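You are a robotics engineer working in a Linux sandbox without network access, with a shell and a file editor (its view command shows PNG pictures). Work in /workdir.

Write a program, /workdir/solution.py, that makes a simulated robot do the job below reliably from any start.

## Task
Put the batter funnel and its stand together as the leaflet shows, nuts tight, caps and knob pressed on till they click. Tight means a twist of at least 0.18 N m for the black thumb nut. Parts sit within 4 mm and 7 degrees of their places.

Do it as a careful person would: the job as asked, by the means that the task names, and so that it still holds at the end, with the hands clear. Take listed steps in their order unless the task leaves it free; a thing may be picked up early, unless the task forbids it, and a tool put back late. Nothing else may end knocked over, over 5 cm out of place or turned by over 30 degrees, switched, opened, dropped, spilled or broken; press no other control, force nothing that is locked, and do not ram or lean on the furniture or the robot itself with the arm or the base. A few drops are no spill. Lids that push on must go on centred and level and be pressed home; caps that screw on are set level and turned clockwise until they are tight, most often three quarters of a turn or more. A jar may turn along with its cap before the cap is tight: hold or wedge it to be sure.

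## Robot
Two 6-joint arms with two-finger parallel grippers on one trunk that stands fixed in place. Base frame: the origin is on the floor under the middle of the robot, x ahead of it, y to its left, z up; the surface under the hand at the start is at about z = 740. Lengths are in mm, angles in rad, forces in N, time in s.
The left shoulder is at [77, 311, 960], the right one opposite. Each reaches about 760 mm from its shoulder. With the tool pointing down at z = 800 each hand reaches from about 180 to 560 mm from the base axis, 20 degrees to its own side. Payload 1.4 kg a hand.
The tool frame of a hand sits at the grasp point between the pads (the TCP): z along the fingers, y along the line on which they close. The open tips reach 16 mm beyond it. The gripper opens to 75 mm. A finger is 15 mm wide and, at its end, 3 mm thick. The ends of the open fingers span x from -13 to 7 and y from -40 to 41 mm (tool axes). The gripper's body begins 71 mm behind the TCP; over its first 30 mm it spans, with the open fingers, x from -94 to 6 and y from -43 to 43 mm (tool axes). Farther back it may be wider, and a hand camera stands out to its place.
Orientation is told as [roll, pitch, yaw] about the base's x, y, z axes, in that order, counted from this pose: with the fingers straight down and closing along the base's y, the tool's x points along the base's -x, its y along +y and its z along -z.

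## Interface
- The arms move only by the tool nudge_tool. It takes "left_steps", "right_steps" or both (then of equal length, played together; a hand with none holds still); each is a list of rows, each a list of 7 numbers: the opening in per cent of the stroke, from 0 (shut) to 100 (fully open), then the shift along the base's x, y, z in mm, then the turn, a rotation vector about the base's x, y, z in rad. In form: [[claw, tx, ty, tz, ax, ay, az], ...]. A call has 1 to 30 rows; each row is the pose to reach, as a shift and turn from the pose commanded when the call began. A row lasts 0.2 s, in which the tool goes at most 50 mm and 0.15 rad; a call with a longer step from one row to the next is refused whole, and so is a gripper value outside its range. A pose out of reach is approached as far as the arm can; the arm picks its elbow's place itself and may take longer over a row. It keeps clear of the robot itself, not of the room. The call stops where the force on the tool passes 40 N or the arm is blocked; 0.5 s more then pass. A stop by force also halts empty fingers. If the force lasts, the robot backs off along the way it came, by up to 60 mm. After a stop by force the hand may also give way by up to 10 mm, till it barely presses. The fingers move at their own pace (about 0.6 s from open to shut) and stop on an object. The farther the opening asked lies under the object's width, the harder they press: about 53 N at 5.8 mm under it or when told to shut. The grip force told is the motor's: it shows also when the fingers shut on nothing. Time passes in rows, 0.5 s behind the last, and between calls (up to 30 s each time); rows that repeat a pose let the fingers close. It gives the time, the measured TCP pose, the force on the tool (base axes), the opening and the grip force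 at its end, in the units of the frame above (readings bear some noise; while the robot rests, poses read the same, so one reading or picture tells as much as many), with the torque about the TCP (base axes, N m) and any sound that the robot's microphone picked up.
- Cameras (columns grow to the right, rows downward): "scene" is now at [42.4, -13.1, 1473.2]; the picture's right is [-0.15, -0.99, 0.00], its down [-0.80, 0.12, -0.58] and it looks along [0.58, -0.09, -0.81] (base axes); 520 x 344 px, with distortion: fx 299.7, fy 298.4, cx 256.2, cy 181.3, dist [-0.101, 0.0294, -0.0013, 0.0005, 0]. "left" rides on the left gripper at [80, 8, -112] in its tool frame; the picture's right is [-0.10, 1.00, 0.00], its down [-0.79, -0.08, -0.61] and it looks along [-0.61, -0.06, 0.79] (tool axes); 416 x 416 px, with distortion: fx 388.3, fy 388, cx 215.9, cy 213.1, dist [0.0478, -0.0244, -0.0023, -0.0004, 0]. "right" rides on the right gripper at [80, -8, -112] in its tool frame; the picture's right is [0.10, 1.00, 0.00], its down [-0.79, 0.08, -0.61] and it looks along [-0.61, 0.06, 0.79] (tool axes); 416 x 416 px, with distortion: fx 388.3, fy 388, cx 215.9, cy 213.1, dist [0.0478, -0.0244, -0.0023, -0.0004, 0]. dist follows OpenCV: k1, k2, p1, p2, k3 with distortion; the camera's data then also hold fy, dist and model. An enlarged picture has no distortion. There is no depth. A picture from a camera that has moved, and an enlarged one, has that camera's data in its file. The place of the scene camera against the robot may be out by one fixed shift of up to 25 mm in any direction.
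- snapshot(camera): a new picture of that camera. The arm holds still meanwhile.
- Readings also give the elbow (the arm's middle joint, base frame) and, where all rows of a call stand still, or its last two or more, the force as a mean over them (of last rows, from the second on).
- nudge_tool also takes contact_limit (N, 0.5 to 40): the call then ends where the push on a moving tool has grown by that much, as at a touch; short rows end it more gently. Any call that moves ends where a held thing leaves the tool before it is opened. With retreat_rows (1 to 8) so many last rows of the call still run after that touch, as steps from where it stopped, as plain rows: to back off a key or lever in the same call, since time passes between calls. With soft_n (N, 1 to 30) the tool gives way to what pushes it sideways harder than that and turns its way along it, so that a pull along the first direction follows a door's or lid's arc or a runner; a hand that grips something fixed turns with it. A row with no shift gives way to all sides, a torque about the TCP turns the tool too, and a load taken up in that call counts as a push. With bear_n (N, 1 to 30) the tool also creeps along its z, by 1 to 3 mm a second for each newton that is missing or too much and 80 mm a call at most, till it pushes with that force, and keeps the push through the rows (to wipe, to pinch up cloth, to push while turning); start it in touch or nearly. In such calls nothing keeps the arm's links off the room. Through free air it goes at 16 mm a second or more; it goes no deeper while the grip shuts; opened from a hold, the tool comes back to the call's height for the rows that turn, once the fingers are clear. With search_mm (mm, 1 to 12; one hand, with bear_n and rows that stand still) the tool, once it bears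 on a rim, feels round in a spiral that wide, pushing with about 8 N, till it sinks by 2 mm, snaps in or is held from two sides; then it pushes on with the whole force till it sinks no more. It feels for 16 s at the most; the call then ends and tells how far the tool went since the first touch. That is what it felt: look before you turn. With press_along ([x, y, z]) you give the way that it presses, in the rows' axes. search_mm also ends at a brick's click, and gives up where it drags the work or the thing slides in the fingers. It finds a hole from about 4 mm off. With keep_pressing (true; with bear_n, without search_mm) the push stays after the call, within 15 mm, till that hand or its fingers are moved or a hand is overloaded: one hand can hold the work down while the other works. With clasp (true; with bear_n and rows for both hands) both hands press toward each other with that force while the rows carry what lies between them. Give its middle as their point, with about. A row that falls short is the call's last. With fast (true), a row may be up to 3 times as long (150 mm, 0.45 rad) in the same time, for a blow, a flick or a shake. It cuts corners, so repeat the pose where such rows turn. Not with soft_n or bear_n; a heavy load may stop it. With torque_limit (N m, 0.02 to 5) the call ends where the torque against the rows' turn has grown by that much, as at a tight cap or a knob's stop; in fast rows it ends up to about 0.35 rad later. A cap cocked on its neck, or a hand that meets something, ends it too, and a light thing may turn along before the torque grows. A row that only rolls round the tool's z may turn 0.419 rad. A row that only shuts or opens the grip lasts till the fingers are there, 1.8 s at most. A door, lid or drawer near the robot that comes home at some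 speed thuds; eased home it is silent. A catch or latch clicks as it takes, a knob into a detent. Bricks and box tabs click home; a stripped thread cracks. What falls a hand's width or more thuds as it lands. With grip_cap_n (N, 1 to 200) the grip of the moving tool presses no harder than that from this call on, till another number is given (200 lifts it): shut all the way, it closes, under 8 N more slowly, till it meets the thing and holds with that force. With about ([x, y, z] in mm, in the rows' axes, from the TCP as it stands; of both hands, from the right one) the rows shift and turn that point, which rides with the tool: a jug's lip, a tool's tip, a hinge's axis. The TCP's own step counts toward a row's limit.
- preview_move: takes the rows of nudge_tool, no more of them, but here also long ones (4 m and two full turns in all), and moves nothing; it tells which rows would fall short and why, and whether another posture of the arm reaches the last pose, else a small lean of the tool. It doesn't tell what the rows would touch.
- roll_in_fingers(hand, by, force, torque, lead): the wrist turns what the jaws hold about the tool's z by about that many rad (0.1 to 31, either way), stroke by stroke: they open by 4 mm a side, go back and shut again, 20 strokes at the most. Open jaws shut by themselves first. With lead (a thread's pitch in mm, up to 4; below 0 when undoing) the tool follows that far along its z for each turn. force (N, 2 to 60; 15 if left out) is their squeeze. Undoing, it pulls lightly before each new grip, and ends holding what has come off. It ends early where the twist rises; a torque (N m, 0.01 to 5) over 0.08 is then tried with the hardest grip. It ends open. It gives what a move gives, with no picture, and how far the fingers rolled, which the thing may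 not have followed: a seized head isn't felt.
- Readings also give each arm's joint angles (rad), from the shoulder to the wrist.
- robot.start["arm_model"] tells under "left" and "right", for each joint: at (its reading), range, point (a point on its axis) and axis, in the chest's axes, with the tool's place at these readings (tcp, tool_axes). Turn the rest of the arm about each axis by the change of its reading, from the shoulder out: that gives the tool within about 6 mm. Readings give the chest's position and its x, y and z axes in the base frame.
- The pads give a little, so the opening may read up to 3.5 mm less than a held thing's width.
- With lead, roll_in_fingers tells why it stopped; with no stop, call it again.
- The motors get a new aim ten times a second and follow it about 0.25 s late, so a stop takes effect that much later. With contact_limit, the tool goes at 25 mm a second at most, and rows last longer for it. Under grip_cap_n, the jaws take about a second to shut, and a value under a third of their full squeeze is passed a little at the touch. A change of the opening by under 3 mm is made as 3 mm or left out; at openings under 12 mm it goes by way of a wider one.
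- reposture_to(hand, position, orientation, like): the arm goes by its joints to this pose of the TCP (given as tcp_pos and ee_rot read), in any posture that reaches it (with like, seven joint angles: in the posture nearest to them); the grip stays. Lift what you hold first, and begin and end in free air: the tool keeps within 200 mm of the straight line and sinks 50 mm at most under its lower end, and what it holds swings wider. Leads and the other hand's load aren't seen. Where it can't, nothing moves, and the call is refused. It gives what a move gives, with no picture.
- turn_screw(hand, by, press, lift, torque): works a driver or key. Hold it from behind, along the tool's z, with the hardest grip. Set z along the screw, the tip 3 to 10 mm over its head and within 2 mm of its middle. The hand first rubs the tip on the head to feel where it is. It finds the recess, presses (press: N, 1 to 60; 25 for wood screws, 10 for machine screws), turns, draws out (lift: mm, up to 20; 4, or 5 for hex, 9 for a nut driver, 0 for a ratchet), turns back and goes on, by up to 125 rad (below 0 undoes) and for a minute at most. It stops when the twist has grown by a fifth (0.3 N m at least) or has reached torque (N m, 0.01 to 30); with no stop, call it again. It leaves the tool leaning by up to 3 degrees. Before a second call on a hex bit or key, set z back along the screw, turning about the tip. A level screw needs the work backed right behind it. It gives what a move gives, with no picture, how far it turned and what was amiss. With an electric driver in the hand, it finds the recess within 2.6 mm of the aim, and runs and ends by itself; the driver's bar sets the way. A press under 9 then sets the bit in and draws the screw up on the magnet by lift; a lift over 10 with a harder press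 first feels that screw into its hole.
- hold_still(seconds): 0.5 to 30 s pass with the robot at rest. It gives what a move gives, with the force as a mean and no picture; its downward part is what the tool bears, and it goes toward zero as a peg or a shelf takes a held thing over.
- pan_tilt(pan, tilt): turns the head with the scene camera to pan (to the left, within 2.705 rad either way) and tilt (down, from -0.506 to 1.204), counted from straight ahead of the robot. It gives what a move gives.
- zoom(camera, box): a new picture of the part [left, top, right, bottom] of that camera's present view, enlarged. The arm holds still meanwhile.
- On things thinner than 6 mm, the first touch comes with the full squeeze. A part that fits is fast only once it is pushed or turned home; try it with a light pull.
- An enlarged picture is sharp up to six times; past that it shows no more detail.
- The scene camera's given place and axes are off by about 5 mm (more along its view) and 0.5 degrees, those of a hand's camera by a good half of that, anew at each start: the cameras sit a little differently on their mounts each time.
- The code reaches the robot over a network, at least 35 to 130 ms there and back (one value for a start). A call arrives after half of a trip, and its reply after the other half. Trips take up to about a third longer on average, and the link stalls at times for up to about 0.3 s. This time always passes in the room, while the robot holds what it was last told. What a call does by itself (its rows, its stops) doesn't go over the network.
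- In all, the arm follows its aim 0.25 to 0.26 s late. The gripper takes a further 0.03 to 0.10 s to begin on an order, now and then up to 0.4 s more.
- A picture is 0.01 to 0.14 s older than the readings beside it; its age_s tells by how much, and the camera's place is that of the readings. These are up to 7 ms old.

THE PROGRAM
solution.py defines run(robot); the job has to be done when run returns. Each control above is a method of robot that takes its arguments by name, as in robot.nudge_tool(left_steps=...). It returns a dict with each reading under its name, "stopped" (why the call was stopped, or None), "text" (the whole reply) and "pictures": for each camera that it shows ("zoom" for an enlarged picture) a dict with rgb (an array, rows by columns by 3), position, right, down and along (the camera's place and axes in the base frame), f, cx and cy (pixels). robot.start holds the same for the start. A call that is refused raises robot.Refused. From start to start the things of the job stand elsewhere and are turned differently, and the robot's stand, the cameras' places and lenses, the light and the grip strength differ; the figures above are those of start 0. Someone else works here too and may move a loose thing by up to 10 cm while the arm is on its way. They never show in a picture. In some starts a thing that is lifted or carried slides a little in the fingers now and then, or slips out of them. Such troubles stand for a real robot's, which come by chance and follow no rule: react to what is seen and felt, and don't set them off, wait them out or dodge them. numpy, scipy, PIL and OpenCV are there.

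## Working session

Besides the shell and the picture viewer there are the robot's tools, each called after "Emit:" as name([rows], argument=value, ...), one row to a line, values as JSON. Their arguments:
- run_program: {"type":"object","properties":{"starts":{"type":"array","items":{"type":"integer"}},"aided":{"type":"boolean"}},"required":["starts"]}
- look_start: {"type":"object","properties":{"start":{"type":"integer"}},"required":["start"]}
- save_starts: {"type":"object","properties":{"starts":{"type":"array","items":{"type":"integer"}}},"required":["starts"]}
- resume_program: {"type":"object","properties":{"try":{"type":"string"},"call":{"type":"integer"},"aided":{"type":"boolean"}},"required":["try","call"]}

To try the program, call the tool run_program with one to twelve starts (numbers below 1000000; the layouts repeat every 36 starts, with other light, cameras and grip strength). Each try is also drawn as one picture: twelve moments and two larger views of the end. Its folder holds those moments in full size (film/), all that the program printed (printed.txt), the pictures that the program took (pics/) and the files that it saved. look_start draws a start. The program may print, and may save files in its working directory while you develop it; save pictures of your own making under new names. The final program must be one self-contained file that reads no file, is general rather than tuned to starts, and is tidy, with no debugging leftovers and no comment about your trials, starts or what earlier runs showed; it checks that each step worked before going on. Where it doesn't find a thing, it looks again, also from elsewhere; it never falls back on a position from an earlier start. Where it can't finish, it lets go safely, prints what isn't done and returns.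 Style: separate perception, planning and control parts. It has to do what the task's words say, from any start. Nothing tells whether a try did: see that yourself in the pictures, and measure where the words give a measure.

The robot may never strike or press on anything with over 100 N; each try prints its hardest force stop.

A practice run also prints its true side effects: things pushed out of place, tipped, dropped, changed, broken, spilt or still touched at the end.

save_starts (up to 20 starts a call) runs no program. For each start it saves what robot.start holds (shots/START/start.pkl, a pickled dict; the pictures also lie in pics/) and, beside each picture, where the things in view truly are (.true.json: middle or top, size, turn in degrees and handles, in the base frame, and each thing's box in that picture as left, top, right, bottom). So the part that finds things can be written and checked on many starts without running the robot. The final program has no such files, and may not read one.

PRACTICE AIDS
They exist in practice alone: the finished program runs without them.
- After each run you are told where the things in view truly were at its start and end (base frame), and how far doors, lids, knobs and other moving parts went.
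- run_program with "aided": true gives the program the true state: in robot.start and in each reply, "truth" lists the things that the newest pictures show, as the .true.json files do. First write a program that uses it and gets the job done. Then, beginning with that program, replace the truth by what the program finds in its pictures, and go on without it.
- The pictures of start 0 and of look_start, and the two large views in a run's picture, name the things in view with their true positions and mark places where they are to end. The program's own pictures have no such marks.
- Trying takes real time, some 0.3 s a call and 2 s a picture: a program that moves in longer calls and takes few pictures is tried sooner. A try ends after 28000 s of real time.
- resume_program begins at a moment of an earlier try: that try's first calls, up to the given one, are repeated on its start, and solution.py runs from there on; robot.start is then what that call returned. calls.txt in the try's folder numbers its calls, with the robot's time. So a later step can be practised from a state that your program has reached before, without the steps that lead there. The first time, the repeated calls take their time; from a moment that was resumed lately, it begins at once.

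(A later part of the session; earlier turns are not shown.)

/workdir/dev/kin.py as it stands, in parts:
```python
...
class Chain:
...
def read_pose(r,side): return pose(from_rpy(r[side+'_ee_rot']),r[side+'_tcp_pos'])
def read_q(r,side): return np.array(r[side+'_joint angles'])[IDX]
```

```bash
cd /workdir
mkdir -p src; cat > src/a_geometry.py <<'E'
"""Assembles the batter funnel and its stand as the leaflet shows.

The file has four parts: models (shapes, arm), perception, planning and control.
Lengths are in mm, angles in rad; poses are 4 x 4 matrices; a twist is (shift, turn).
World poses are told in the frame of the stand: its axis is x = y = 0, and z is the base's height.
"""
import itertools
from dataclasses import dataclass

import cv2
import numpy as np
from scipy.spatial import ConvexHull
from scipy.spatial.transform import Rotation

# ======================================================================================
# Geometry
# ======================================================================================

EX, EY, EZ = np.eye(3)


def unit(v):
    v = np.asarray(v, float)
    return v / np.maximum(np.linalg.norm(v, axis=-1, keepdims=True), 1e-12)


def skew(w):
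    return np.array([[0.0, -w[2], w[1]], [w[2], 0.0, -w[0]], [-w[1], w[0], 0.0]])


def rot(w):
    """The rotation matrix of a rotation vector."""
    return cv2.Rodrigues(np.asarray(w, float))[0]


def rotvec(R):
    return Rotation.from_matrix(R).as_rotvec()


def swing(a, b):
    """The smallest rotation that takes the direction a to b."""
    a, b = unit(a), unit(b)
    axis = np.cross(a, b)
    if np.linalg.norm(axis) < 1e-9:
        axis = np.cross(a, EY if abs(a[1]) < 0.9 else EX)
    return rot(unit(axis) * angle_between(a, b))


def angle_between(a, b):
    return np.arctan2(np.linalg.norm(np.cross(a, b)), np.dot(a, b))


def pose(R=np.eye(3), p=(0, 0, 0)):
    T = np.eye(4)
    T[:3, :3], T[:3, 3] = R, p
    return T


def moved(T, shift):
    return pose(T[:3, :3], T[:3, 3] + shift)


def inverse(T):
    return pose(T[:3, :3].T, -T[:3, :3].T @ T[:3, 3])


def apply(T, X):
    return np.asarray(X, float) @ T[:3, :3].T + T[:3, 3]


def small_pose(twist):
    return pose(rot(twist[3:]), twist[:3])


def adjoint(T):
    """Takes a twist in the frame T to the frame that T is told in."""
    A = np.zeros((6, 6))
    A[:3, :3] = A[3:, 3:] = T[:3, :3]
    A[:3, 3:] = skew(T[:3, 3]) @ T[:3, :3]
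    return A


def between(A, B, share):
    turn = rotvec(B[:3, :3] @ A[:3, :3].T)
    return pose(rot(turn * share) @ A[:3, :3], A[:3, 3] + share * (B[:3, 3] - A[:3, 3]))


def spread(shift, turn):
    """The covariance of a twist with these standard deviations (one or three of each)."""
    return np.diag(np.r_[np.ones(3) * shift, np.ones(3) * turn] ** 2)


def rounded_box(x0, x1, y0, y1, radius, steps=5):
    corners = [(x1 - radius, y1 - radius), (x0 + radius, y1 - radius),
               (x0 + radius, y0 + radius), (x1 - radius, y0 + radius)]
    return [(x + radius * np.cos(a), y + radius * np.sin(a)) for k, (x, y) in enumerate(corners)
            for a in (k + np.linspace(0, 1, steps + 1)) * np.pi / 2]


def prism(outline, z0, z1):
    return [(x, y, z) for z in (z0, z1) for x, y in outline]


def box(x0, x1, y0, y1, z0, z1):
    return list(itertools.product((x0, x1), (y0, y1), (z0, z1)))


class Shape:
    """A solid made of lathed pieces and convex hulls.

    A lathed piece is (x, y, profile): the profile's (radius, z) points run with the material on their left.
    """

    CREASE = 0.8

    def __init__(self, lathes=(), hulls=()):
        self.lathes = [(x, y, np.array(p, float)) for x, y, p in lathes]
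        self.faces = np.array([[x, y, *p[i], *p[i + 1]] for x, y, p in self.lathes
                               for i in range(len(p) - 1)]).reshape(-1, 6)
        self.planes, ridges, corners = [], [], []
        for points in hulls:
            hull = ConvexHull(np.array(points, float))
            self.planes.append(np.unique(hull.equations.round(4), axis=0))
            corners.append(hull.points)
            for i, near in enumerate(hull.neighbors):
                for k, j in enumerate(near):
                    na, nb = hull.equations[i, :3], hull.equations[j, :3]
                    if i < j and na @ nb < 0.9999:
                        ridges.append(np.r_[hull.points[np.delete(hull.simplices[i], k)].ravel(), na, nb])
        self.ridges = np.array(ridges).reshape(-1, 12)
        for x, y, p in self.lathes:
            r = p[:, 0].max()
            corners.append(box(x - r, x + r, y - r, y + r, p[:, 1].min(), p[:, 1].max()))
        corners = np.vstack(corners)
        self.low, self.high = corners.min(0), corners.max(0)
        self.middle = (self.low + self.high) / 2
        self.corners = np.array(list(itertools.product(*zip(self.low, self.high))))

    def blocks(self, X, eye):
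        """Which of the sight lines from the points X to the eye this shape cuts."""
        D = eye - X
        D = np.where(np.abs(D) < 1e-9, 1e-9, D)
        t0, t1 = (self.low - X) / D, (self.high - X) / D
        near = np.maximum(np.minimum(t0, t1).max(1), 0) <= np.minimum(np.maximum(t0, t1).min(1), 1)
        if near.any():
            near[near] = self._cuts(X[near], D[near])
        return near

    def _cuts(self, X, D):
        cx, cy, r0, z0, r1, z1 = self.faces.T
        px, py, pz = X[:, :1] - cx, X[:, 1:2] - cy, X[:, 2:] - z0
        dx, dy, dz = D[:, :1], D[:, 1:2], D[:, 2:]
        height = np.where(np.abs(z1 - z0) < 1e-3, 1e-3, z1 - z0)
        slope = (r1 - r0) / height
        r = r0 + slope * pz
        a = dx * dx + dy * dy - (slope * dz) ** 2
        b = px * dx + py * dy - r * slope * dz
        square = b * b - a * (px * px + py * py - r * r)
        hit = np.zeros(len(X), bool)
        for sign in (-1, 1):
            t = (sign * np.sqrt(np.maximum(square, 0)) - b) / np.where(np.abs(a) < 1e-9, 1e-9, a)
            along = (pz + t * dz) / height
            hit |= ((square > 0) & (t > 0) & (t < 1) & (along >= 0) & (along <= 1)).any(1)
        for planes in self.planes:
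            rate = D @ planes[:, :3].T
            t = -(X @ planes[:, :3].T + planes[:, 3]) / np.where(np.abs(rate) < 1e-9, 1e-9, rate)
            hit |= np.where(rate <= -1e-9, t, 0).max(1, initial=0) < np.where(rate > -1e-9, t, 1).min(1, initial=1)
        return hit

    def distance(self, X):
        """How far the points X lie outside the shape."""
        best = np.full(len(X), np.inf)
        for x, y, p in self.lathes:
            q = np.c_[np.hypot(X[:, 0] - x, X[:, 1] - y), X[:, 2]][:, None] - p
            edge = np.roll(p, -1, 0) - p
            t = np.clip((q * edge).sum(2) / np.maximum((edge * edge).sum(1), 1e-9), 0, 1)
            gap = np.linalg.norm(q - t[..., None] * edge, axis=2).min(1)
            spans = (q[..., 1] > 0) != (q[..., 1] > edge[:, 1])
            right = (edge[:, 0] * q[..., 1] - edge[:, 1] * q[..., 0]) * np.sign(edge[:, 1]) > 0
            best = np.minimum(best, np.where((spans & right).sum(1) % 2, -gap, gap))
        for planes in self.planes:
            best = np.minimum(best, (X @ planes[:, :3].T + planes[:, 3]).max(1))
        return best

    def edges(self, eye, step):
        """The outlines and creases that face the eye, as rows of point, tangent, outward normal, is-outline."""
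        rows = []

        def add(X, tangent, na, nb, sharp):
            fa, fb = ((eye - X) * na).sum(1) > 0, ((eye - X) * nb).sum(1) > 0
            rows.append(np.c_[X, tangent, unit(na + nb), fa != fb][(fa != fb) | (fa & fb & sharp)])

        for x, y, p in self.lathes:
            d = unit(np.diff(p, axis=0))
            nr, nz = d[:, 1], -d[:, 0]
            for i in range(0 if np.allclose(p[0], p[-1]) else 1, len(p) - 1):
                if p[i, 0] > 0:
                    count = int(max(10, 2 * np.pi * p[i, 0] / step))
                    a = (np.arange(count) + 0.5) * 2 * np.pi / count
                    out = np.c_[np.cos(a), np.sin(a), 0 * a]
                    add([x, y, p[i, 1]] + p[i, 0] * out, np.cross(EZ, out), nr[i - 1] * out + nz[i - 1] * EZ,
                        nr[i] * out + nz[i] * EZ, d[i - 1] @ d[i] < self.CREASE)
            ex, ey = eye[0] - x, eye[1] - y
            for i in np.flatnonzero(nr > 0.05):
                c = (nr[i] * p[i, 0] - nz[i] * (eye[2] - p[i, 1])) / (nr[i] * np.hypot(ex, ey) + 1e-9)
                count = int(np.linalg.norm(p[i + 1] - p[i]) / step + 0.7)
                if abs(c) < 1 and count:
                    rz = p[i] + np.outer((np.arange(count) + 0.5) / count, p[i + 1] - p[i])
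                    for a in np.arctan2(ey, ex) + np.array([1, -1]) * np.arccos(c):
                        out = np.array([np.cos(a), np.sin(a), 0])
                        rest = np.r_[d[i, 0] * out + d[i, 1] * EZ, nr[i] * out + nz[i] * EZ, 1]
                        rows.append(np.c_[[x, y, 0] + rz[:, :1] * out + rz[:, 1:] * EZ, np.tile(rest, (count, 1))])
        if len(self.ridges):
            start, run = self.ridges[:, :3], self.ridges[:, 3:6] - self.ridges[:, :3]
            length = np.linalg.norm(run, axis=1)
            at = np.arange(step / 2, length.sum(), step)
            k = np.searchsorted(np.cumsum(length), at)
            share = 1 - (np.cumsum(length)[k] - at) / length[k]
            na, nb = self.ridges[k, 6:9], self.ridges[k, 9:]
            add(start[k] + share[:, None] * run[k], unit(run[k]), na, nb, (na * nb).sum(1) < self.CREASE)
        return np.vstack(rows)
E
cat > src/c_kinematics.py <<'E'
# ======================================================================================
# Model of an arm: yaw, shoulder, elbow, wrist pitch, wrist lean, roll
# ======================================================================================

SHOULDER_OUT, UPPER_ARM, FOREARM, WRIST_DROP = 20.0, 264.0, (245.0, 60.0), 74.0
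WRIST_TO_TCP = np.array([-44.0, 0.0, -166.3])
FINGERS_DOWN = np.diag([-1.0, 1.0, -1.0])
JOINT_LOW = np.array([-2.0, -1.535, 0.5, -1.535, -1.535, -2.059])
JOINT_HIGH = np.array([2.0, 2.059, 3.054, 1.535, 1.535, 2.059])


def chain(q):
    """The tool's pose, and a point and the axis of each joint, about the foot of the yaw axis at shoulder height."""
    yaw = rot(q[0] * EZ)
    out, across = yaw[:, 0], yaw[:, 1]
    shoulder = SHOULDER_OUT * out
    elbow = shoulder + UPPER_ARM * (np.sin(q[1]) * out + np.cos(q[1]) * EZ)
    bend = q[1] + q[2]
    wrist = elbow + (FOREARM[0] * np.sin(bend) - FOREARM[1] * np.cos(bend)) * out \
        + (FOREARM[0] * np.cos(bend) + FOREARM[1] * np.sin(bend)) * EZ
    pitched = yaw @ rot((bend + q[3] - np.pi) * EY)
    knuckle = wrist - WRIST_DROP * pitched[:, 2]
    hand = pitched @ rot(q[4] * EX) @ rot(q[5] * EZ)
    points = np.array([np.zeros(3), shoulder, elbow, wrist, knuckle, knuckle])
    axes = np.array([EZ, across, across, across, pitched[:, 0], hand[:, 2]])
    return pose(hand @ FINGERS_DOWN, knuckle + hand @ WRIST_TO_TCP), points, axes


def solve_joints(T):
    """The joint angles for one tool pose or a stack of them; not a number where it is out of reach."""
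    hand = T[..., :3, :3] @ FINGERS_DOWN
    knuckle = T[..., :3, 3] - hand @ WRIST_TO_TCP
    yaw = np.arctan2(knuckle[..., 1], knuckle[..., 0])
    c, s = np.cos(yaw)[..., None], np.sin(yaw)[..., None]
    out, across = c * hand[..., 0, :] + s * hand[..., 1, :], c * hand[..., 1, :] - s * hand[..., 0, :]
    pitch = np.arctan2(out[..., 2], hand[..., 2, 2])
    r = np.hypot(knuckle[..., 0], knuckle[..., 1]) + WRIST_DROP * np.sin(pitch) - SHOULDER_OUT
    z = knuckle[..., 2] + WRIST_DROP * np.cos(pitch)
    forearm = np.hypot(*FOREARM)
    cosine = (r * r + z * z - UPPER_ARM ** 2 - forearm ** 2) / (2 * UPPER_ARM * forearm)
    bend = np.arccos(np.where(np.abs(cosine) <= 1, cosine, np.nan))
    shoulder = np.arctan2(r, z) - np.arctan2(forearm * np.sin(bend), UPPER_ARM + forearm * np.cos(bend))
    elbow = bend + np.arctan2(FOREARM[1], FOREARM[0])
    return np.stack([yaw, shoulder, elbow, pitch + np.pi - shoulder - elbow,
                     -np.arcsin(np.clip(across[..., 2], -1, 1)), np.arctan2(across[..., 0], across[..., 1])], -1)


def joint_room(q):
    """How far the nearest joint is from its limit; below zero where the pose can't be had."""
    return np.nan_to_num(np.minimum(q - JOINT_LOW, JOINT_HIGH - q).min(-1), nan=-1.0)


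def torques(q, force, at):
    """The joints' share (N m) of a force (N) at a point that is told in the tool's frame."""
    T, points, axes = chain(q)
    return (np.cross(apply(T, at) - points, force) * axes).sum(1) / 1000


def weight_torques(q):
    """What the arm's own weight asks of each joint (N m)."""
    T, points, axes = chain(q)
    masses = [(1.2, points[1:3].mean(0), 1), (1.0, points[2:4].mean(0), 2), (0.45, points[3], 2),
              (0.4, points[4], 3), (0.7, apply(T, [-40, 0, -90]), 5)]
    total = np.zeros(6)
    for mass, centre, last in masses:
        arm = centre - points[:last + 1]
        total[:last + 1] += mass * 9.81e-3 * (arm[:, 0] * axes[:last + 1, 1] - arm[:, 1] * axes[:last + 1, 0])
    return total


def tool_axes(heading, pitch):
    """The tool's axes with the fingers closing level and leaning by pitch toward the heading."""
    return rot(heading * EZ) @ rot(-pitch * EY) @ FINGERS_DOWN
E
cat > src/d_belief.py <<'E'
# ======================================================================================
# Perception: what is believed about arms, cameras and parts (one Kalman filter)
# ======================================================================================


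class Belief:
    """The estimates of all quantities that pictures can correct, with their joint covariance."""

    def __init__(self):
        self.P = np.zeros((0, 0))
        self.members = []

    def enlist(self, member, covariance):
        start = len(self.P)
        self.P = np.pad(self.P, (0, len(covariance)))
        self.P[start:, start:] = covariance
        self.members.append(member)
        return slice(start, len(self.P))

    def save(self):
        return [m.value for m in self.members]

    def restore(self, saved, change=None):
        for member, value in zip(self.members, saved):
            member.value = value if change is None else member.changed(value, change[member.at])

    def redefine(self, at, rows, noise):
        """Make the errors at this place a linear function of all present errors, plus noise."""
        cross = rows @ self.P
        own = cross @ rows.T + noise
        self.P[at, :], self.P[:, at] = cross, cross.T
        self.P[at, at] = own


class Frame:
    """A pose relative to a parent frame (or the world), corrected by a twist in its own axes."""

    def __init__(self, belief, value, covariance, parent=None):
        self.belief, self.value, self.parent = belief, value, parent
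        self.at = belief.enlist(self, covariance)

    @staticmethod
    def changed(value, twist):
        return value @ small_pose(twist)

    @property
    def T(self):
        return self.value if self.parent is None else self.parent.T @ self.value

    def sensitivity(self):
        """The frame's twist in the world for each error of the belief."""
        M = np.zeros((6, len(self.belief.P))) if self.parent is None else self.parent.sensitivity()
        M[:, self.at] += adjoint(self.T)
        return M

    def relative_to(self, other):
        """The twist of this frame against another, in its own axes, for each error of the belief."""
        M = self.sensitivity() if other is None else self.sensitivity() - other.sensitivity()
        return adjoint(inverse(self.T)) @ M

    def doubt(self, other, point=(0, 0, 0)):
        """The covariance of a point of this frame against another frame, in the world's axes."""
        Z = self.T[:3, :3] @ np.c_[np.eye(3), -skew(point)] @ self.relative_to(other)
        return Z @ self.belief.P @ Z.T

    def hand_over(self, parent, noise):
        """From now on the frame rides with another parent."""
        T = self.T
        self.belief.redefine(self.at, self.relative_to(parent), noise)
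        self.parent, self.value = parent, T if parent is None else inverse(parent.T) @ T

    def reset(self, T, covariance, parent=None):
        self.belief.redefine(self.at, np.zeros((6, len(self.belief.P))), covariance)
        self.parent, self.value = parent, T if parent is None else inverse(parent.T) @ T

    def loosen(self, noise):
        self.belief.P[self.at, self.at] += noise


class Body(Frame):
    def __init__(self, belief, shape, value, covariance, parent=None):
        super().__init__(belief, value, covariance, parent)
        self.shape = shape


class ArmErrors:
    """Where the tool truly is for given motor angles.

    The errors are a shift and a tilt of the arm's foot, the joints' offsets, their give under the arm's
    weight, and a small rest that is renewed as the arm travels.
    """

    SHIFT, TILT, OFFSET, SAG, REST = slice(0, 3), slice(3, 6), slice(6, 12), slice(12, 18), slice(18, 24)
    REST_SPREAD = spread(0.5, 0.0015)

    def __init__(self, belief, base, foot, q):
        self.belief, self.base, self.foot, self.q = belief, base, foot, q
        self.value = np.zeros(24)
        sigma = np.r_[[12.0] * 3, [0.002] * 3, 0.012, 0.015, 0.02, 0.06, 0.04, 0.05,
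                      0, 0.002, 0.002, 0.01, 0.01, 0, np.sqrt(np.diag(self.REST_SPREAD))]
        self.at = belief.enlist(self, np.diag(sigma ** 2))
        self._memo = (None, None, None, None)

    @staticmethod
    def changed(value, change):
        return value + change

    def root(self):
        return self.base.T @ pose(rot(self.value[self.TILT]), self.foot + self.value[self.SHIFT])

    def _bend(self, q):
        return self.value[self.OFFSET] + self.value[self.SAG] * weight_torques(q)

    def pose_at(self, q):
        return self.root() @ chain(q + self._bend(q))[0] @ small_pose(self.value[self.REST])

    def joints_for(self, T):
        """The motor angles that truly bring the tool to the pose T."""
        true = solve_joints(inverse(self.root()) @ T @ inverse(small_pose(self.value[self.REST])))
        if np.isnan(true).any():
            return true
        return true - self._bend(true - self._bend(true))

    def rough_joints_for(self, poses):
        """As joints_for, but for a stack of poses and with the sag as it is now."""
        return solve_joints(inverse(self.root()) @ poses) - self._bend(self.q)

    @property
    def T(self):
        key = (self.value, self.q, self.base.value)
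        if any(a is not b for a, b in zip(key, self._memo)):
            self._memo = (*key, self.pose_at(self.q))
        return self._memo[3]

    def sensitivity(self):
        root = self.root()
        _, points, axes = chain(self.q + self._bend(self.q))
        joints = adjoint(root) @ np.c_[np.cross(points, axes), axes].T
        M = self.base.sensitivity()
        M[:, self.at] = np.c_[adjoint(root), joints, joints * weight_torques(self.q), adjoint(self.T)]
        return M

    def read(self, q):
        """Take new motor angles; the farther the arm has gone, the less is known of the rest."""
        self.forget(np.exp(-np.linalg.norm(q - self.q) / 0.8))
        self.q = q

    def forget(self, keep, scale=1.0):
        at = slice(self.at.start + self.REST.start, self.at.stop)
        rows = np.zeros((6, len(self.belief.P)))
        rows[:, at] = keep * np.eye(6)
        self.belief.redefine(at, rows, (1 - keep ** 2) * scale ** 2 * self.REST_SPREAD)
        self.value = np.r_[self.value[:self.REST.start], keep * self.value[self.REST]]
E
cat > src/e_matching.py <<'E'
# ======================================================================================
# Perception: fitting the edges of known shapes to a picture
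# ======================================================================================


class Picture:
    """A picture, its lens and the frame of the camera that took it."""

    def __init__(self, data, camera):
        self.rgb, self.camera = np.asarray(data["rgb"]), camera
        self.size = np.array(self.rgb.shape[1::-1])
        self.f = np.array([data["f"], data.get("fy", data["f"])])
        self.centre = np.array([data["cx"], data["cy"]])
        self.dist = np.array(data.get("dist", np.zeros(5)), float)
        self.T = camera.T
        self.tones = (np.sqrt(self.rgb / np.float32(np.percentile(self.rgb, 98) + 20)) * 200).astype(np.float32)
        self.smooth = cv2.GaussianBlur(self.tones, (0, 0), 0.8)
        self._maps = {}

    def depth(self, X):
        return (np.asarray(X, float) - self.T[:3, 3]) @ self.T[:3, 2]

    def project(self, X):
        P = (np.asarray(X, float) - self.T[:3, 3]) @ self.T[:3, :3]
        x, y = np.moveaxis(P[..., :2] / np.maximum(P[..., 2:], 1.0), -1, 0)
        if self.dist.any():
            k1, k2, p1, p2, k3 = self.dist
            r = np.minimum(x * x + y * y, 2.0)
            gain = 1 + r * (k1 + r * (k2 + r * k3))
            x, y = (x * gain + 2 * p1 * x * y + p2 * (r + 2 * x * x), y * gain + p1 * (r + 2 * y * y) + 2 * p2 * x * y)
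        return np.stack([x, y], -1) * self.f + self.centre

    def inside(self, X, border=3):
        u = self.project(X)
        return (self.depth(X) > 20) & (u > border).all(-1) & (u < self.size - 1 - border).all(-1)

    def rays(self, u):
        lens = np.array([[self.f[0], 0, self.centre[0]], [0, self.f[1], self.centre[1]], [0, 0, 1]])
        flat = cv2.undistortPoints(np.asarray(u, float).reshape(-1, 1, 2), lens, self.dist)[:, 0]
        return unit(np.c_[flat, np.ones(len(flat))] @ self.T[:3, :3].T)

    def on_level(self, u, z):
        rays = self.rays(u)
        return self.T[:3, 3] + rays * ((z - self.T[2, 3]) / rays[:, 2])[:, None]

    def edge_maps(self, shrink):
        """How much each pixel of the shrunk picture looks like an edge, for eight directions of its normal."""
        if shrink not in self._maps:
            small = cv2.resize(self.smooth, None, fx=1 / shrink, fy=1 / shrink, interpolation=cv2.INTER_AREA)
            gx, gy = cv2.Sobel(small, cv2.CV_32F, 1, 0) / 8, cv2.Sobel(small, cv2.CV_32F, 0, 1) / 8
            xx, xy, yy = (gx * gx).sum(2), (gx * gy).sum(2), (gy * gy).sum(2)
            maps = []
            for a in np.arange(8, dtype=np.float32) * np.float32(np.pi / 8):
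                across = np.maximum(np.cos(a) ** 2 * xx + np.sin(2 * a) * xy + np.sin(a) ** 2 * yy, 0)
                edge = np.maximum(np.sqrt(across) - 1.5 * np.sqrt(np.maximum(xx + yy - across, 0)), 0)
                maps.append(cv2.GaussianBlur(edge / (edge + 6), (0, 0), 0.9))
            self._maps[shrink] = np.array(maps)
        return self._maps[shrink]

    def nearest_edges(self, u, normals, reach):
        """The offset of the likeliest edge along each normal, and a weight that is zero where there is none."""
        offsets = np.arange(-reach - 1.5, reach + 1.6, 0.5)
        profile = 0
        for aside in (-1.3, 0.0, 1.3):
            line = (u + aside * normals[:, ::-1] * [-1, 1])[:, None] + offsets[:, None] * normals[:, None]
            profile = profile + cv2.remap(self.smooth, line.astype(np.float32), None, cv2.INTER_CUBIC,
                                          borderMode=cv2.BORDER_REPLICATE) / 3
        slope = np.linalg.norm(profile[:, 4:] - profile[:, :-4], axis=2) / 2
        before, here, after = slope[:, :-2], slope[:, 1:-1], slope[:, 2:]
        offsets = offsets[3:-3]
        strength = np.where((here >= before) & (here > after) & (here > 1.5), here / (here + 6), 0)
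        pick = np.arange(len(u)), (strength * np.exp(-0.5 * (offsets / (0.6 * reach)) ** 2)).argmax(1)
        fine = 0.25 * (before - after)[pick] / np.minimum((before - 2 * here + after)[pick], -1e-6)
        return offsets[pick[1]] + np.clip(fine, -0.5, 0.5), strength[pick]


def unhidden(X, eye, bodies):
    """Which of the world points X are hidden from the eye by none of the bodies."""
    seen = np.ones(len(X), bool)
    for body in bodies:
        back = inverse(body.T)
        seen[seen] = ~body.shape.blocks(apply(back, X[seen]), apply(back, eye))
    return seen


def visible_edges(picture, body, others, spacing):
    """Samples (rows of Shape.edges) of the body's edges that the picture should show."""
    T, eye = body.T, picture.T[:3, 3]
    own_eye = apply(inverse(T), eye)
    rows = body.shape.edges(own_eye, spacing * np.linalg.norm(own_eye - body.shape.middle) / picture.f[0])
    rows = rows[picture.inside(apply(T, rows[:, :3]))]
    blockers = [body] + [b for b in others if b is not body]
    return rows[unhidden(apply(T, rows[:, :3] + 0.25 * rows[:, 6:9]), eye, blockers)]


def edge_geometry(picture, T, rows):
    """Where the samples lie in the picture, their outward normals there, and their motion for a twist of the body."""
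    X = apply(T, rows[:, :3])
    u = picture.project(X)
    by_shift = np.stack([(picture.project(X + 0.01 * axis) - u) / 0.01 for axis in T[:3, :3].T], -1)
    tangent = unit(np.einsum("nij,nj->ni", by_shift, rows[:, 3:6]))
    normals = tangent[:, ::-1] * [-1, 1]
    normals *= np.where(np.einsum("ni,nij,nj->n", normals, by_shift, rows[:, 6:9]) < 0, -1, 1)[:, None]
    return u, normals, np.concatenate([by_shift, np.cross(rows[:, None, :3], by_shift)], 2)


def search_offset(picture, u, normals, motion):
    """Among the errors x ~ N(0, 1) that move the samples u by motion @ x, the one that suits the picture best."""
    _, size, axes = np.linalg.svd(motion.reshape(-1, motion.shape[2]) / np.sqrt(len(u)), full_matrices=False)
    axes, size = axes[size > 0.7], size[size > 0.7]
    if len(size) == 0:
        return np.zeros(motion.shape[2])
    keep = np.linspace(0, len(u) - 1, min(len(u), 240)).astype(int)
    u, flat = u[keep], (motion[keep] @ axes.T).reshape(-1, len(size)).T
    direction = np.rint(np.arctan2(normals[keep, 1], normals[keep, 0]) / (np.pi / 8)).astype(int) % 8
    rng = np.random.default_rng(0)
    shrink = int(np.clip(2 ** np.round(np.log2(size[0] / 5)), 1, 8))
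    x = 1.3 * rng.standard_normal((int(np.clip(60 * np.prod(1 + size[:3] / (2 * shrink)), 300, 5000)), len(size)))
    x[0] = 0
    for shrink in [s for s in (8, 8, 4, 4, 2, 2, 1, 1, 1) if s <= shrink]:
        maps = picture.edge_maps(shrink)
        where = np.rint((u + (x @ flat).reshape(len(x), -1, 2) + 0.5) / shrink - 0.5).astype(int)
        score = maps[direction, np.clip(where[..., 1], 0, maps.shape[1] - 1),
                     np.clip(where[..., 0], 0, maps.shape[2] - 1)].mean(1)
        best = x[np.argsort(-score * np.exp(-0.012 * (x * x).sum(1)))[:40]]
        jitter = np.minimum(0.7 * shrink / size, 0.5) * rng.standard_normal((600, len(size)))
        x = np.vstack([best, np.repeat(best, 15, 0) + jitter])
    return best[0] @ axes


@dataclass
class Match:
    """A fit of bodies to a picture: the share of their edges that was found, and what it would do to the belief."""

    score: float = 0.0
    count: int = 0
    surprise: float = 0.0
    belief: Belief = None
    change: np.ndarray = None
    shrinkage: np.ndarray = None

    def accept(self, least=0.45):
        good = self.score >= least and self.count >= 12
        if good:
            self.belief.restore(self.belief.save(), self.change)
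            self.belief.P -= (self.shrinkage + self.shrinkage.T) / 2
        return good


def edge_information(G, offsets, weights, outline, scale):
    """The normal equations of one body's edges, allowing for outlines that seem a little too wide or narrow."""
    J = np.c_[G, outline]
    H, b = J.T @ (J * weights[:, None]), J.T @ (weights * offsets)
    own = H[6, 6] + 1 / (0.3 ** 2 + (0.06 * scale) ** 2)
    H, b = H[:6, :6] - np.outer(H[:6, 6], H[6, :6]) / own, b[:6] - H[:6, 6] * b[6] / own
    damping = np.linalg.inv(np.eye(6) + H @ spread(0.07, 0.0006))
    return damping @ H, damping @ b


def match(picture, bodies, others=()):
    """Fit the bodies' edges to the picture, within what the belief allows. The belief stays as it is."""
    belief, camera = picture.camera.belief, picture.camera
    picture.T, saved = camera.T, belief.save()
    blockers = list(bodies) + [b for b in others if b not in bodies]
    seen = [(b, visible_edges(picture, b, blockers, 6)) for b in bodies]
    seen = [(b, rows) for b, rows in seen if len(rows) >= 4]
    if not seen:
        return Match()
    bodies = [b for b, _ in seen]
    Z = np.vstack([b.relative_to(camera) for b in bodies])
    units = np.tile([1, 1, 1, 100, 100, 100], len(bodies))
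    variance, axes = np.linalg.eigh(Z @ belief.P @ Z.T * np.outer(units, units))
    axes, sigma = axes[:, variance > 1e-6], np.sqrt(variance[variance > 1e-6])
    twists = (axes * sigma / units[:, None]).reshape(len(bodies), 6, -1)
    gain = belief.P @ Z.T @ (units[:, None] * axes / sigma)

    parts = [edge_geometry(picture, b.T, rows) for b, rows in seen]
    x = search_offset(picture, np.vstack([p[0] for p in parts]), np.vstack([p[1] for p in parts]),
                      np.vstack([p[2] @ B for p, B in zip(parts, twists)]))
    for turn, reach in enumerate((5, 4, 3, 2.5, 2.5)):
        belief.restore(saved, gain @ x)
        picture.T = camera.T
        if turn in (0, 2):
            samples = [visible_edges(picture, b, blockers, 4) for b in bodies]
        found = []
        for body, rows, B in zip(bodies, samples, twists):
            if len(rows):
                u, normals, motion = edge_geometry(picture, body.T, rows)
                scale = picture.f[0] / max(picture.depth(apply(body.T, body.shape.middle)), 50)
                found.append((np.einsum("ni,nij->nj", normals, motion), *picture.nearest_edges(u, normals, reach),
                              rows[:, 9], scale, B))
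        start = x
        for _ in range(3):
            H, b = np.eye(len(x)), np.zeros(len(x))
            for G, offsets, strength, outline, scale, B in found:
                weights = 2 * strength / (1 + ((offsets - G @ B @ (x - start)) / (0.25 * reach)) ** 2)
                A, pull = edge_information(G, offsets, weights, outline, scale)
                H += B.T @ A @ B
                b += B.T @ (pull + A @ B @ start)
            x = np.linalg.solve(H, b)
    belief.restore(saved)
    picture.T = camera.T
    if not found:
        return Match()
    hits = np.concatenate([(np.abs(offsets - G @ B @ (x - start)) < 0.9 + 0.1 * scale) * np.minimum(strength / 0.33, 1)
                           for G, offsets, strength, _, scale, B in found])
    return Match(hits.mean(), len(hits), float(np.sqrt(x @ x)), belief, gain @ x,
                 gain @ (np.eye(len(x)) - np.linalg.inv(H)) @ gain.T)
E
cat > build.py <<'E'
import glob,sys
src='\n\n'.join(open(f).read().rstrip('\n')+'\n' for f in sorted(glob.glob('/workdir/src/*.py')))
open('/workdir/dev/core.py','w').write(src)
if 'final' in sys.argv: open('/workdir/solution.py','w').write(src)
print(len(src.splitlines()),'lines')
E
python3 build.py; cd dev; cat > t8.py <<'E'
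import pickle, core as c, numpy as np, kin
np.set_printoptions(precision=3,suppress=True,linewidth=200)
L=pickle.load(open('../runs/005_start0/log.pkl','rb'))
for side,y in(('left',300.1),('right',-299.9)):
    ch=kin.Chain(L[0][3],side)
    for n,a,cmd,r in L[5:200:40]:
        if 'left_tcp_pos' not in r: continue
        T=kin.read_pose(r,side); q=c.solve_joints(c.moved(T,[-60,-y,-960.1]))
        print(side,q,kin.read_q(r,side),np.abs(c.moved(c.chain(q)[0],[60,y,960.1])-T).max().round(6))
E
python3 t8.py
```

```text
661 lines
left [ 0.737  0.011  1.628  1.233 -0.032 -0.139] [-0.738  0.01   1.627  1.234  1.538 -0.14 ] 0.0
left [ 0.739  0.007  1.62   1.233 -0.033 -0.138] [-0.74   0.009  1.62   1.232  1.538 -0.138] 0.0
left [ 0.739  0.007  1.618  1.232 -0.033 -0.136] [-0.74   0.007  1.618  1.232  1.536 -0.138] 0.0
left [-0.693  0.439  1.638  0.688  0.116  0.272] [0.693 0.438 1.639 0.689 1.686 0.272] 0.0
right [ 0.444 -0.296  2.386  0.535  0.224  0.024] [ 0.443 -0.297  2.386  0.534  1.347 -0.023] 0.0
right [ 0.57   0.325  1.804  0.623 -0.06  -0.154] [0.571 0.325 1.805 0.621 1.632 0.155] 0.0
right [ 0.571  0.308  1.81   0.636 -0.066 -0.155] [0.571 0.307 1.81  0.637 1.637 0.155] 0.0
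right [-0.795  0.054  1.554  1.223  0.052  0.184] [-0.796  0.052  1.555  1.223  1.52  -0.183] 0.0
```

```bash
cd /workdir; cat > src/b_shapes.py <<'E'
# ======================================================================================
# Models of the parts
# ======================================================================================

TABLE_Z, BOARD_Z, PLATE_Z = 740.0, 752.0, 766.0
SOCKETS = [(76 * np.cos(a), 76 * np.sin(a)) for a in np.radians([0, 135, -135])]
PEGS = [(-98.0, 24.0), (-98.0, -24.0)]

PLATE = Shape([(x, y, [(11, 0), (11, 24), (6.1, 24), (6.1, 0)]) for x, y in SOCKETS]
              + [(x, y, [(0, 0), (2.5, 0), (2.5, 13.4), (0, 13.4)]) for x, y in PEGS]
              + [(0, 0, [(31.5, 0), (31.5, 4.2), (28.6, 4.2), (28.6, 0)])],
              [prism(rounded_box(-119.6, 94.7, -94.6, 94.6, 21.6), -10.4, 0)])
E
cat > src/h_control.py <<'E'
# ======================================================================================
# Control: the robot, its hands and cameras
# ======================================================================================

ARM_FOOT = {"left": np.array([60.0, 300.0, 0.0]), "right": np.array([60.0, -300.0, 0.0])}
JOINT_FRICTION = np.array([4.5, 13.0, 14.0, 11.0, 8.0, 7.0]) / 1000
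JOINT_STIFFNESS = np.array([80.0, 80.0, 80.0, 10.0, 10.0, 10.0])


def camera_pose(data):
    U, _, V = np.linalg.svd(np.array([data["right"], data["down"], data["along"]]).T)
    return pose(U @ V, data["position"])


class Hand:
    """One arm with its gripper and camera. Its moves are told as true poses of the tool in the world."""

    def __init__(self, rig, side):
        self.rig, self.side = rig, side
        self.foot = ARM_FOOT[side] + rig.reply["chest position"]
        self.tool = ArmErrors(rig.belief, rig.base, self.foot, self.joints_read())
        self.lens = rig.reply["pictures"][side]
        self.mounts = [inverse(self.pose_read()) @ camera_pose(self.lens)]
        self.camera = Frame(rig.belief, self.mounts[0], spread(2.5, 0.005), self.tool)
        self.aim = self.tool.q
        self.slack = np.array([-JOINT_FRICTION, JOINT_FRICTION])
        self.opening = 75.0

    def pose_read(self):
        reply = self.rig.reply
        return pose(Rotation.from_euler("xyz", reply[self.side + "_ee_rot"]).as_matrix() @ FINGERS_DOWN,
                    reply[self.side + "_tcp_pos"])

    def joints_read(self):
        return solve_joints(moved(self.pose_read(), -self.foot))

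    @property
    def T(self):
        return self.tool.T

    @property
    def width(self):
        return self.rig.reply[self.side + "_grip_width"]

    def picture(self, box=None):
        data = self.rig.photograph(self.side, box)
        seen = camera_pose(data)
        if len(self.mounts) < 6:
            self.mounts.append(inverse(self.pose_read()) @ seen)
        mount = pose(Rotation.from_matrix([m[:3, :3] for m in self.mounts]).mean().as_matrix(),
                     np.mean(self.mounts, 0)[:3, 3])
        self.tool.read(solve_joints(moved(seen @ inverse(mount), -self.foot)))
        return Picture(data, self.camera)

    def play(self, aims, **options):
        """Send the motors through these aims, one row each."""
        reply = self.rig.reply
        for first in range(0, len(aims), 30):
            start, rows = chain(self.aim)[0], []
            for q in aims[first:first + 30]:
                T = chain(q)[0]
                rows.append([self.opening / 0.75, *(T[:3, 3] - start[:3, 3]), *rotvec(T[:3, :3] @ start[:3, :3].T)])
            reply = self.rig.call("nudge_tool", **{self.side + "_steps": np.array(rows).tolist()}, **options)
            if reply["stopped"]:
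                self.aim = self.tool.q
                break
            self.aim = aims[first:first + 30][-1]
        return reply

    def follow(self, path, step=40.0, **options):
        """Go through these motor angles, leading each joint by its friction."""
        aims, last, lead = [], self.tool.q, self.aim - self.tool.q
        for q in path:
            ends = [chain(last + share * (q - last))[0] for share in np.linspace(0, 1, 5)]
            pace = max(max(np.linalg.norm(b[:3, 3] - a[:3, 3]) / step,
                           np.linalg.norm(rotvec(b[:3, :3] @ a[:3, :3].T)) / (step * 0.0027))
                       for a, b in zip(ends, ends[1:]))
            count = max(1, int(np.ceil(4 * pace)))
            lead = np.where(q - last > 0.0006, self.slack[1], np.where(q - last < -0.0006, self.slack[0], lead))
            aims += [last + (q - last) * (k + 1) / count + lead for k in range(count)]
            last = q
        return self.play(aims, **options)


class Rig:
    """The robot: its latest readings, the belief about it, its head and hands."""

    def __init__(self, robot):
        self.robot, self.reply = robot, robot.start
        self.belief = Belief()
        self.base = Frame(self.belief, np.eye(4), np.zeros((6, 6)))
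        self.head = Frame(self.belief, np.eye(4), np.zeros((6, 6)), self.base)
        self.lens = robot.start["pictures"]["scene"]
        self.hands = {side: Hand(self, side) for side in ARM_FOOT}

    def call(self, name, **arguments):
        self.reply = getattr(self.robot, name)(**arguments)
        for hand in self.hands.values():
            hand.tool.read(hand.joints_read())
        return self.reply

    def photograph(self, camera, box=None):
        if box is None:
            return self.robot.snapshot(camera=camera)["pictures"][camera]
        return self.robot.zoom(camera=camera, box=[int(v) for v in box])["pictures"]["zoom"]

    def turn_head(self, pan, tilt):
        self.call("pan_tilt", pan=float(pan), tilt=float(tilt))
        data = self.photograph("scene")
        self.head.reset(self.base.T @ camera_pose(data), spread(14.0, 0.01), self.base)
        return Picture(data, self.head)

    def picture(self, box=None):
        return Picture(self.photograph("scene", box), self.head)
E
python3 build.py
cat > dev/tools.py <<'E'
from core import *
import pickle, time, os
np.set_printoptions(precision=2,suppress=True,linewidth=200)
def overlay(pic,bodies,others=(),scale=1,px=5):
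    im=cv2.resize(np.ascontiguousarray(pic.rgb),None,fx=scale,fy=scale,interpolation=cv2.INTER_CUBIC)
    for b in bodies:
        E=visible_edges(pic,b,list(bodies)+list(others),px/scale)
        for (x,y),f in zip((pic.project(apply(b.T,E[:,:3]))+.5)*scale-.5,E[:,9]):
            cv2.circle(im,(int(x*16),int(y*16)),11,(0,255,0) if f else (0,200,255),-1,cv2.LINE_AA,4)
    return im
def save_img(f,im): cv2.imwrite(f,np.ascontiguousarray(im[:,:,::-1]))
def tile(ims,cols,f='/workdir/pics/a.png',scale=1):
    h=max(i.shape[0] for i in ims);w=max(i.shape[1] for i in ims)
    M=np.zeros((h*((len(ims)+cols-1)//cols),w*cols,3),np.uint8)
    for k,i in enumerate(ims): M[k//cols*h:k//cols*h+i.shape[0],k%cols*w:k%cols*w+i.shape[1]]=i
    if scale!=1: M=cv2.resize(M,None,fx=scale,fy=scale,interpolation=cv2.INTER_AREA if scale<1 else cv2.INTER_CUBIC)
    save_img(f,M)
class Fixed:
    def __init__(s,T,shape=None): s.T=T; s.shape=shape
def freeze(pic):
    return dict(rgb=pic.rgb,f=pic.f[0],fy=pic.f[1],cx=pic.centre[0],cy=pic.centre[1],dist=pic.dist,T=pic.camera.T)
def thaw(d): return Picture(d,Fixed(d['T'].copy()))
def bright(im):
    return np.clip((im/np.percentile(im,99))**0.65*245,0,255).astype(np.uint8)
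E
cat > dev/exp1.py <<'E'
from tools import *
def setup(robot,ncal=5):
    rig=Rig(robot); B=rig.belief
    ring=[t for t in robot.start['truth'] if t['name']=='carrier ring'][0]['centre']
    rig.O=np.array([ring[0]+22,ring[1]-310,0.])
    rig.base.reset(pose(p=-rig.O),spread([2,2,2],[.001,.001,.002]))
    rig.plate=Body(B,PLATE,pose(p=[0,0,PLATE_Z]),np.zeros((6,6)))
    for s,sg in(('left',1),('right',-1)):
        h=rig.hands[s]
        h.fingers=[Body(B,Shape(hulls=[[(x,sg2*y,z) for x,y,z in box(-16,9,34,45,10,19)+box(-80,8,34,66,-72,-70)]]),np.eye(4),np.zeros((6,6)),h.tool) for sg2 in(1,-1)]
        h.fingers.append(Body(B,Shape(hulls=[box(-94,8,-50,50,-105,-69)]),np.eye(4),np.zeros((6,6)),h.tool))
        h.park=np.array([sg*0.75,0.0,1.62,1.23,0,0]); h.follow([h.park])
    pic=rig.turn_head(np.arctan2(rig.O[1],rig.O[0]),1.05)
    m=match(pic,[rig.plate]); print('scene',m.score,m.count,m.surprise,m.accept())
    for s,sg in(('left',-1),('right',1)):
        h=rig.hands[s]; rng=np.random.default_rng(2); n=0
        while n<ncal:
            R=tool_axes(sg*rng.uniform(-.4,1.4),rng.uniform(-.2,.6))@rot([rng.uniform(-.3,.3),0,0])
            G=view_pose(h,R,[-10,0,770],rng.uniform(280,400)); q=h.tool.joints_for(G)
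            if joint_room(q)<.08 or G[2,3]<(940 if n==0 else 880): continue
            n+=1; h.follow([q]); t=time.time()
            pic=h.picture(); m=match(pic,[rig.plate],h.fingers); before=h.T; m.accept()
            print(s,round(m.score,2),m.count,round(m.surprise,1),h.T[:3,3]-before[:3,3],rotvec(h.T[:3,:3]@before[:3,:3].T)*1e3,round(time.time()-t,1))
        up(h); h.follow([h.park])
    return rig
def view_pose(h,R,P,dist):
    cam=np.array(P)-R@unit([-.5,0,.87])*dist
    return pose(R,cam-R@h.camera.value[:3,3])
def high(q):
    q=q.copy(); q[1]=min(q[1],0.15); q[2]=1.5; q[3]=1.1; return q
def up(h):
    qs=[h.tool.joints_for(moved(h.T,[0,0,d])) for d in(30,60,90)]
    h.follow([q for q in qs if joint_room(q)>0]+[high(h.tool.q)])
def zoom_on(h,P,size):
    full=Picture(h.lens,h.camera); u=full.project(P); w=max(70,size*full.f[0]/full.depth(P))
    w=min(w,400);u=np.clip(u,w/2,full.size-w/2)
    return h.picture(np.r_[u-w/2,u+w/2])
def geometry(robot,want):
    rig=setup(robot); out=[]
    T=robot.start['truth']; seen=set(); rng=np.random.default_rng(0)
    items=[(t['name'],np.array(t['centre'])-rig.O,max(t['size']),t) for t in T if want(t)]
    if want({'name':'extra','tilt':0}):
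        items+=[('socket',np.array([-54,54,780.]),40,None),('peg',np.array([-98,-24,770.]),50,None),('knob',np.array([245-435,75,753.]),50,None),
        ('legtop',np.array([125,269,893.]),30,None),('legfoot',np.array([125,269,765.]),40,None),('rodtop',np.array([115,-155,885.]),60,None),('rodfoot',np.array([115,-155,772.]),45,None),('stud',np.array([-25,235,787.]),50,None)]
    for s in('left','right'):
        h=rig.hands[s]
        for name,P,size,t in items:
            if (P[1]>30)!=(s=='left') or (name in seen and not(t and t['tilt'])): continue
            seen.add(name)
            for pitch in(-.35,.15,.65):
                for k in range(400):
                    head=np.arctan2(*(P+rig.O-h.foot)[1::-1])+rng.uniform(-.7,.7)
                    G=view_pose(h,tool_axes(head,pitch+rng.uniform(-1,1)*k/800),P,(210 if size<100 else 280)+k*.3); q=h.tool.joints_for(G)
                    near=[np.linalg.norm(G[:2,3]-np.array(u['centre'][:2])+rig.O[:2]) for u in T if u['size'][2]>100]
                    if joint_room(q)>.08 and G[2,3]>(840 if min(near)>110 else 935) and (G@h.camera.value)[2,3]>850: break
                else: print('none',name,pitch); continue
                up(h); h.follow([high(q),q]); h.play([h.aim])
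                pic=zoom_on(h,P,size*1.45); out.append((name,P,t,freeze(pic)))
        up(h); h.follow([h.park])
    if want({'name':'extra','tilt':0}):
        L,R=rig.hands['left'],rig.hands['right']
        for op in(75,20):
          R.opening=op
          for roll,pitch in((0,.5),(1.5,.5),(-1.5,.5),(0.75,1.0)):
            G=pose(tool_axes(.7,pitch)@rot([0,0,roll]),[-80,-20,960]); q=R.tool.joints_for(G)
            if joint_room(q)<0: print('no',roll); continue
            R.follow([q]); c=apply(R.T,[-20,0,-40])
            q=L.tool.joints_for(view_pose(L,tool_axes(-1.2,.7),c,340)); print(joint_room(q))
            if joint_room(q)>0: L.follow([q])
            R.play([R.aim]*3)
            out.append(('hand',R.T,R.width,freeze(zoom_on(L,c,230))))
            full=Picture(rig.lens,rig.head); u=full.project(c); out.append(('hand',R.T,R.width,freeze(rig.picture(np.r_[u-[75,50],u+[75,50]]))))
          out.append(('own',R.T,R.width,freeze(R.picture())))
    pickle.dump(out,open('geo.pkl','wb'))
E
cat > solution.py <<'E'
import sys
sys.path.insert(0,'/workdir/dev')
from exp1 import *
def run(robot):
    first=any(t['name']=='leg cap' and t['centre'][0]==613 for t in robot.start['truth'])
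    geometry(robot,(lambda t:True) if first else (lambda t:t['tilt']>0))
E
```

```text
791 lines
```

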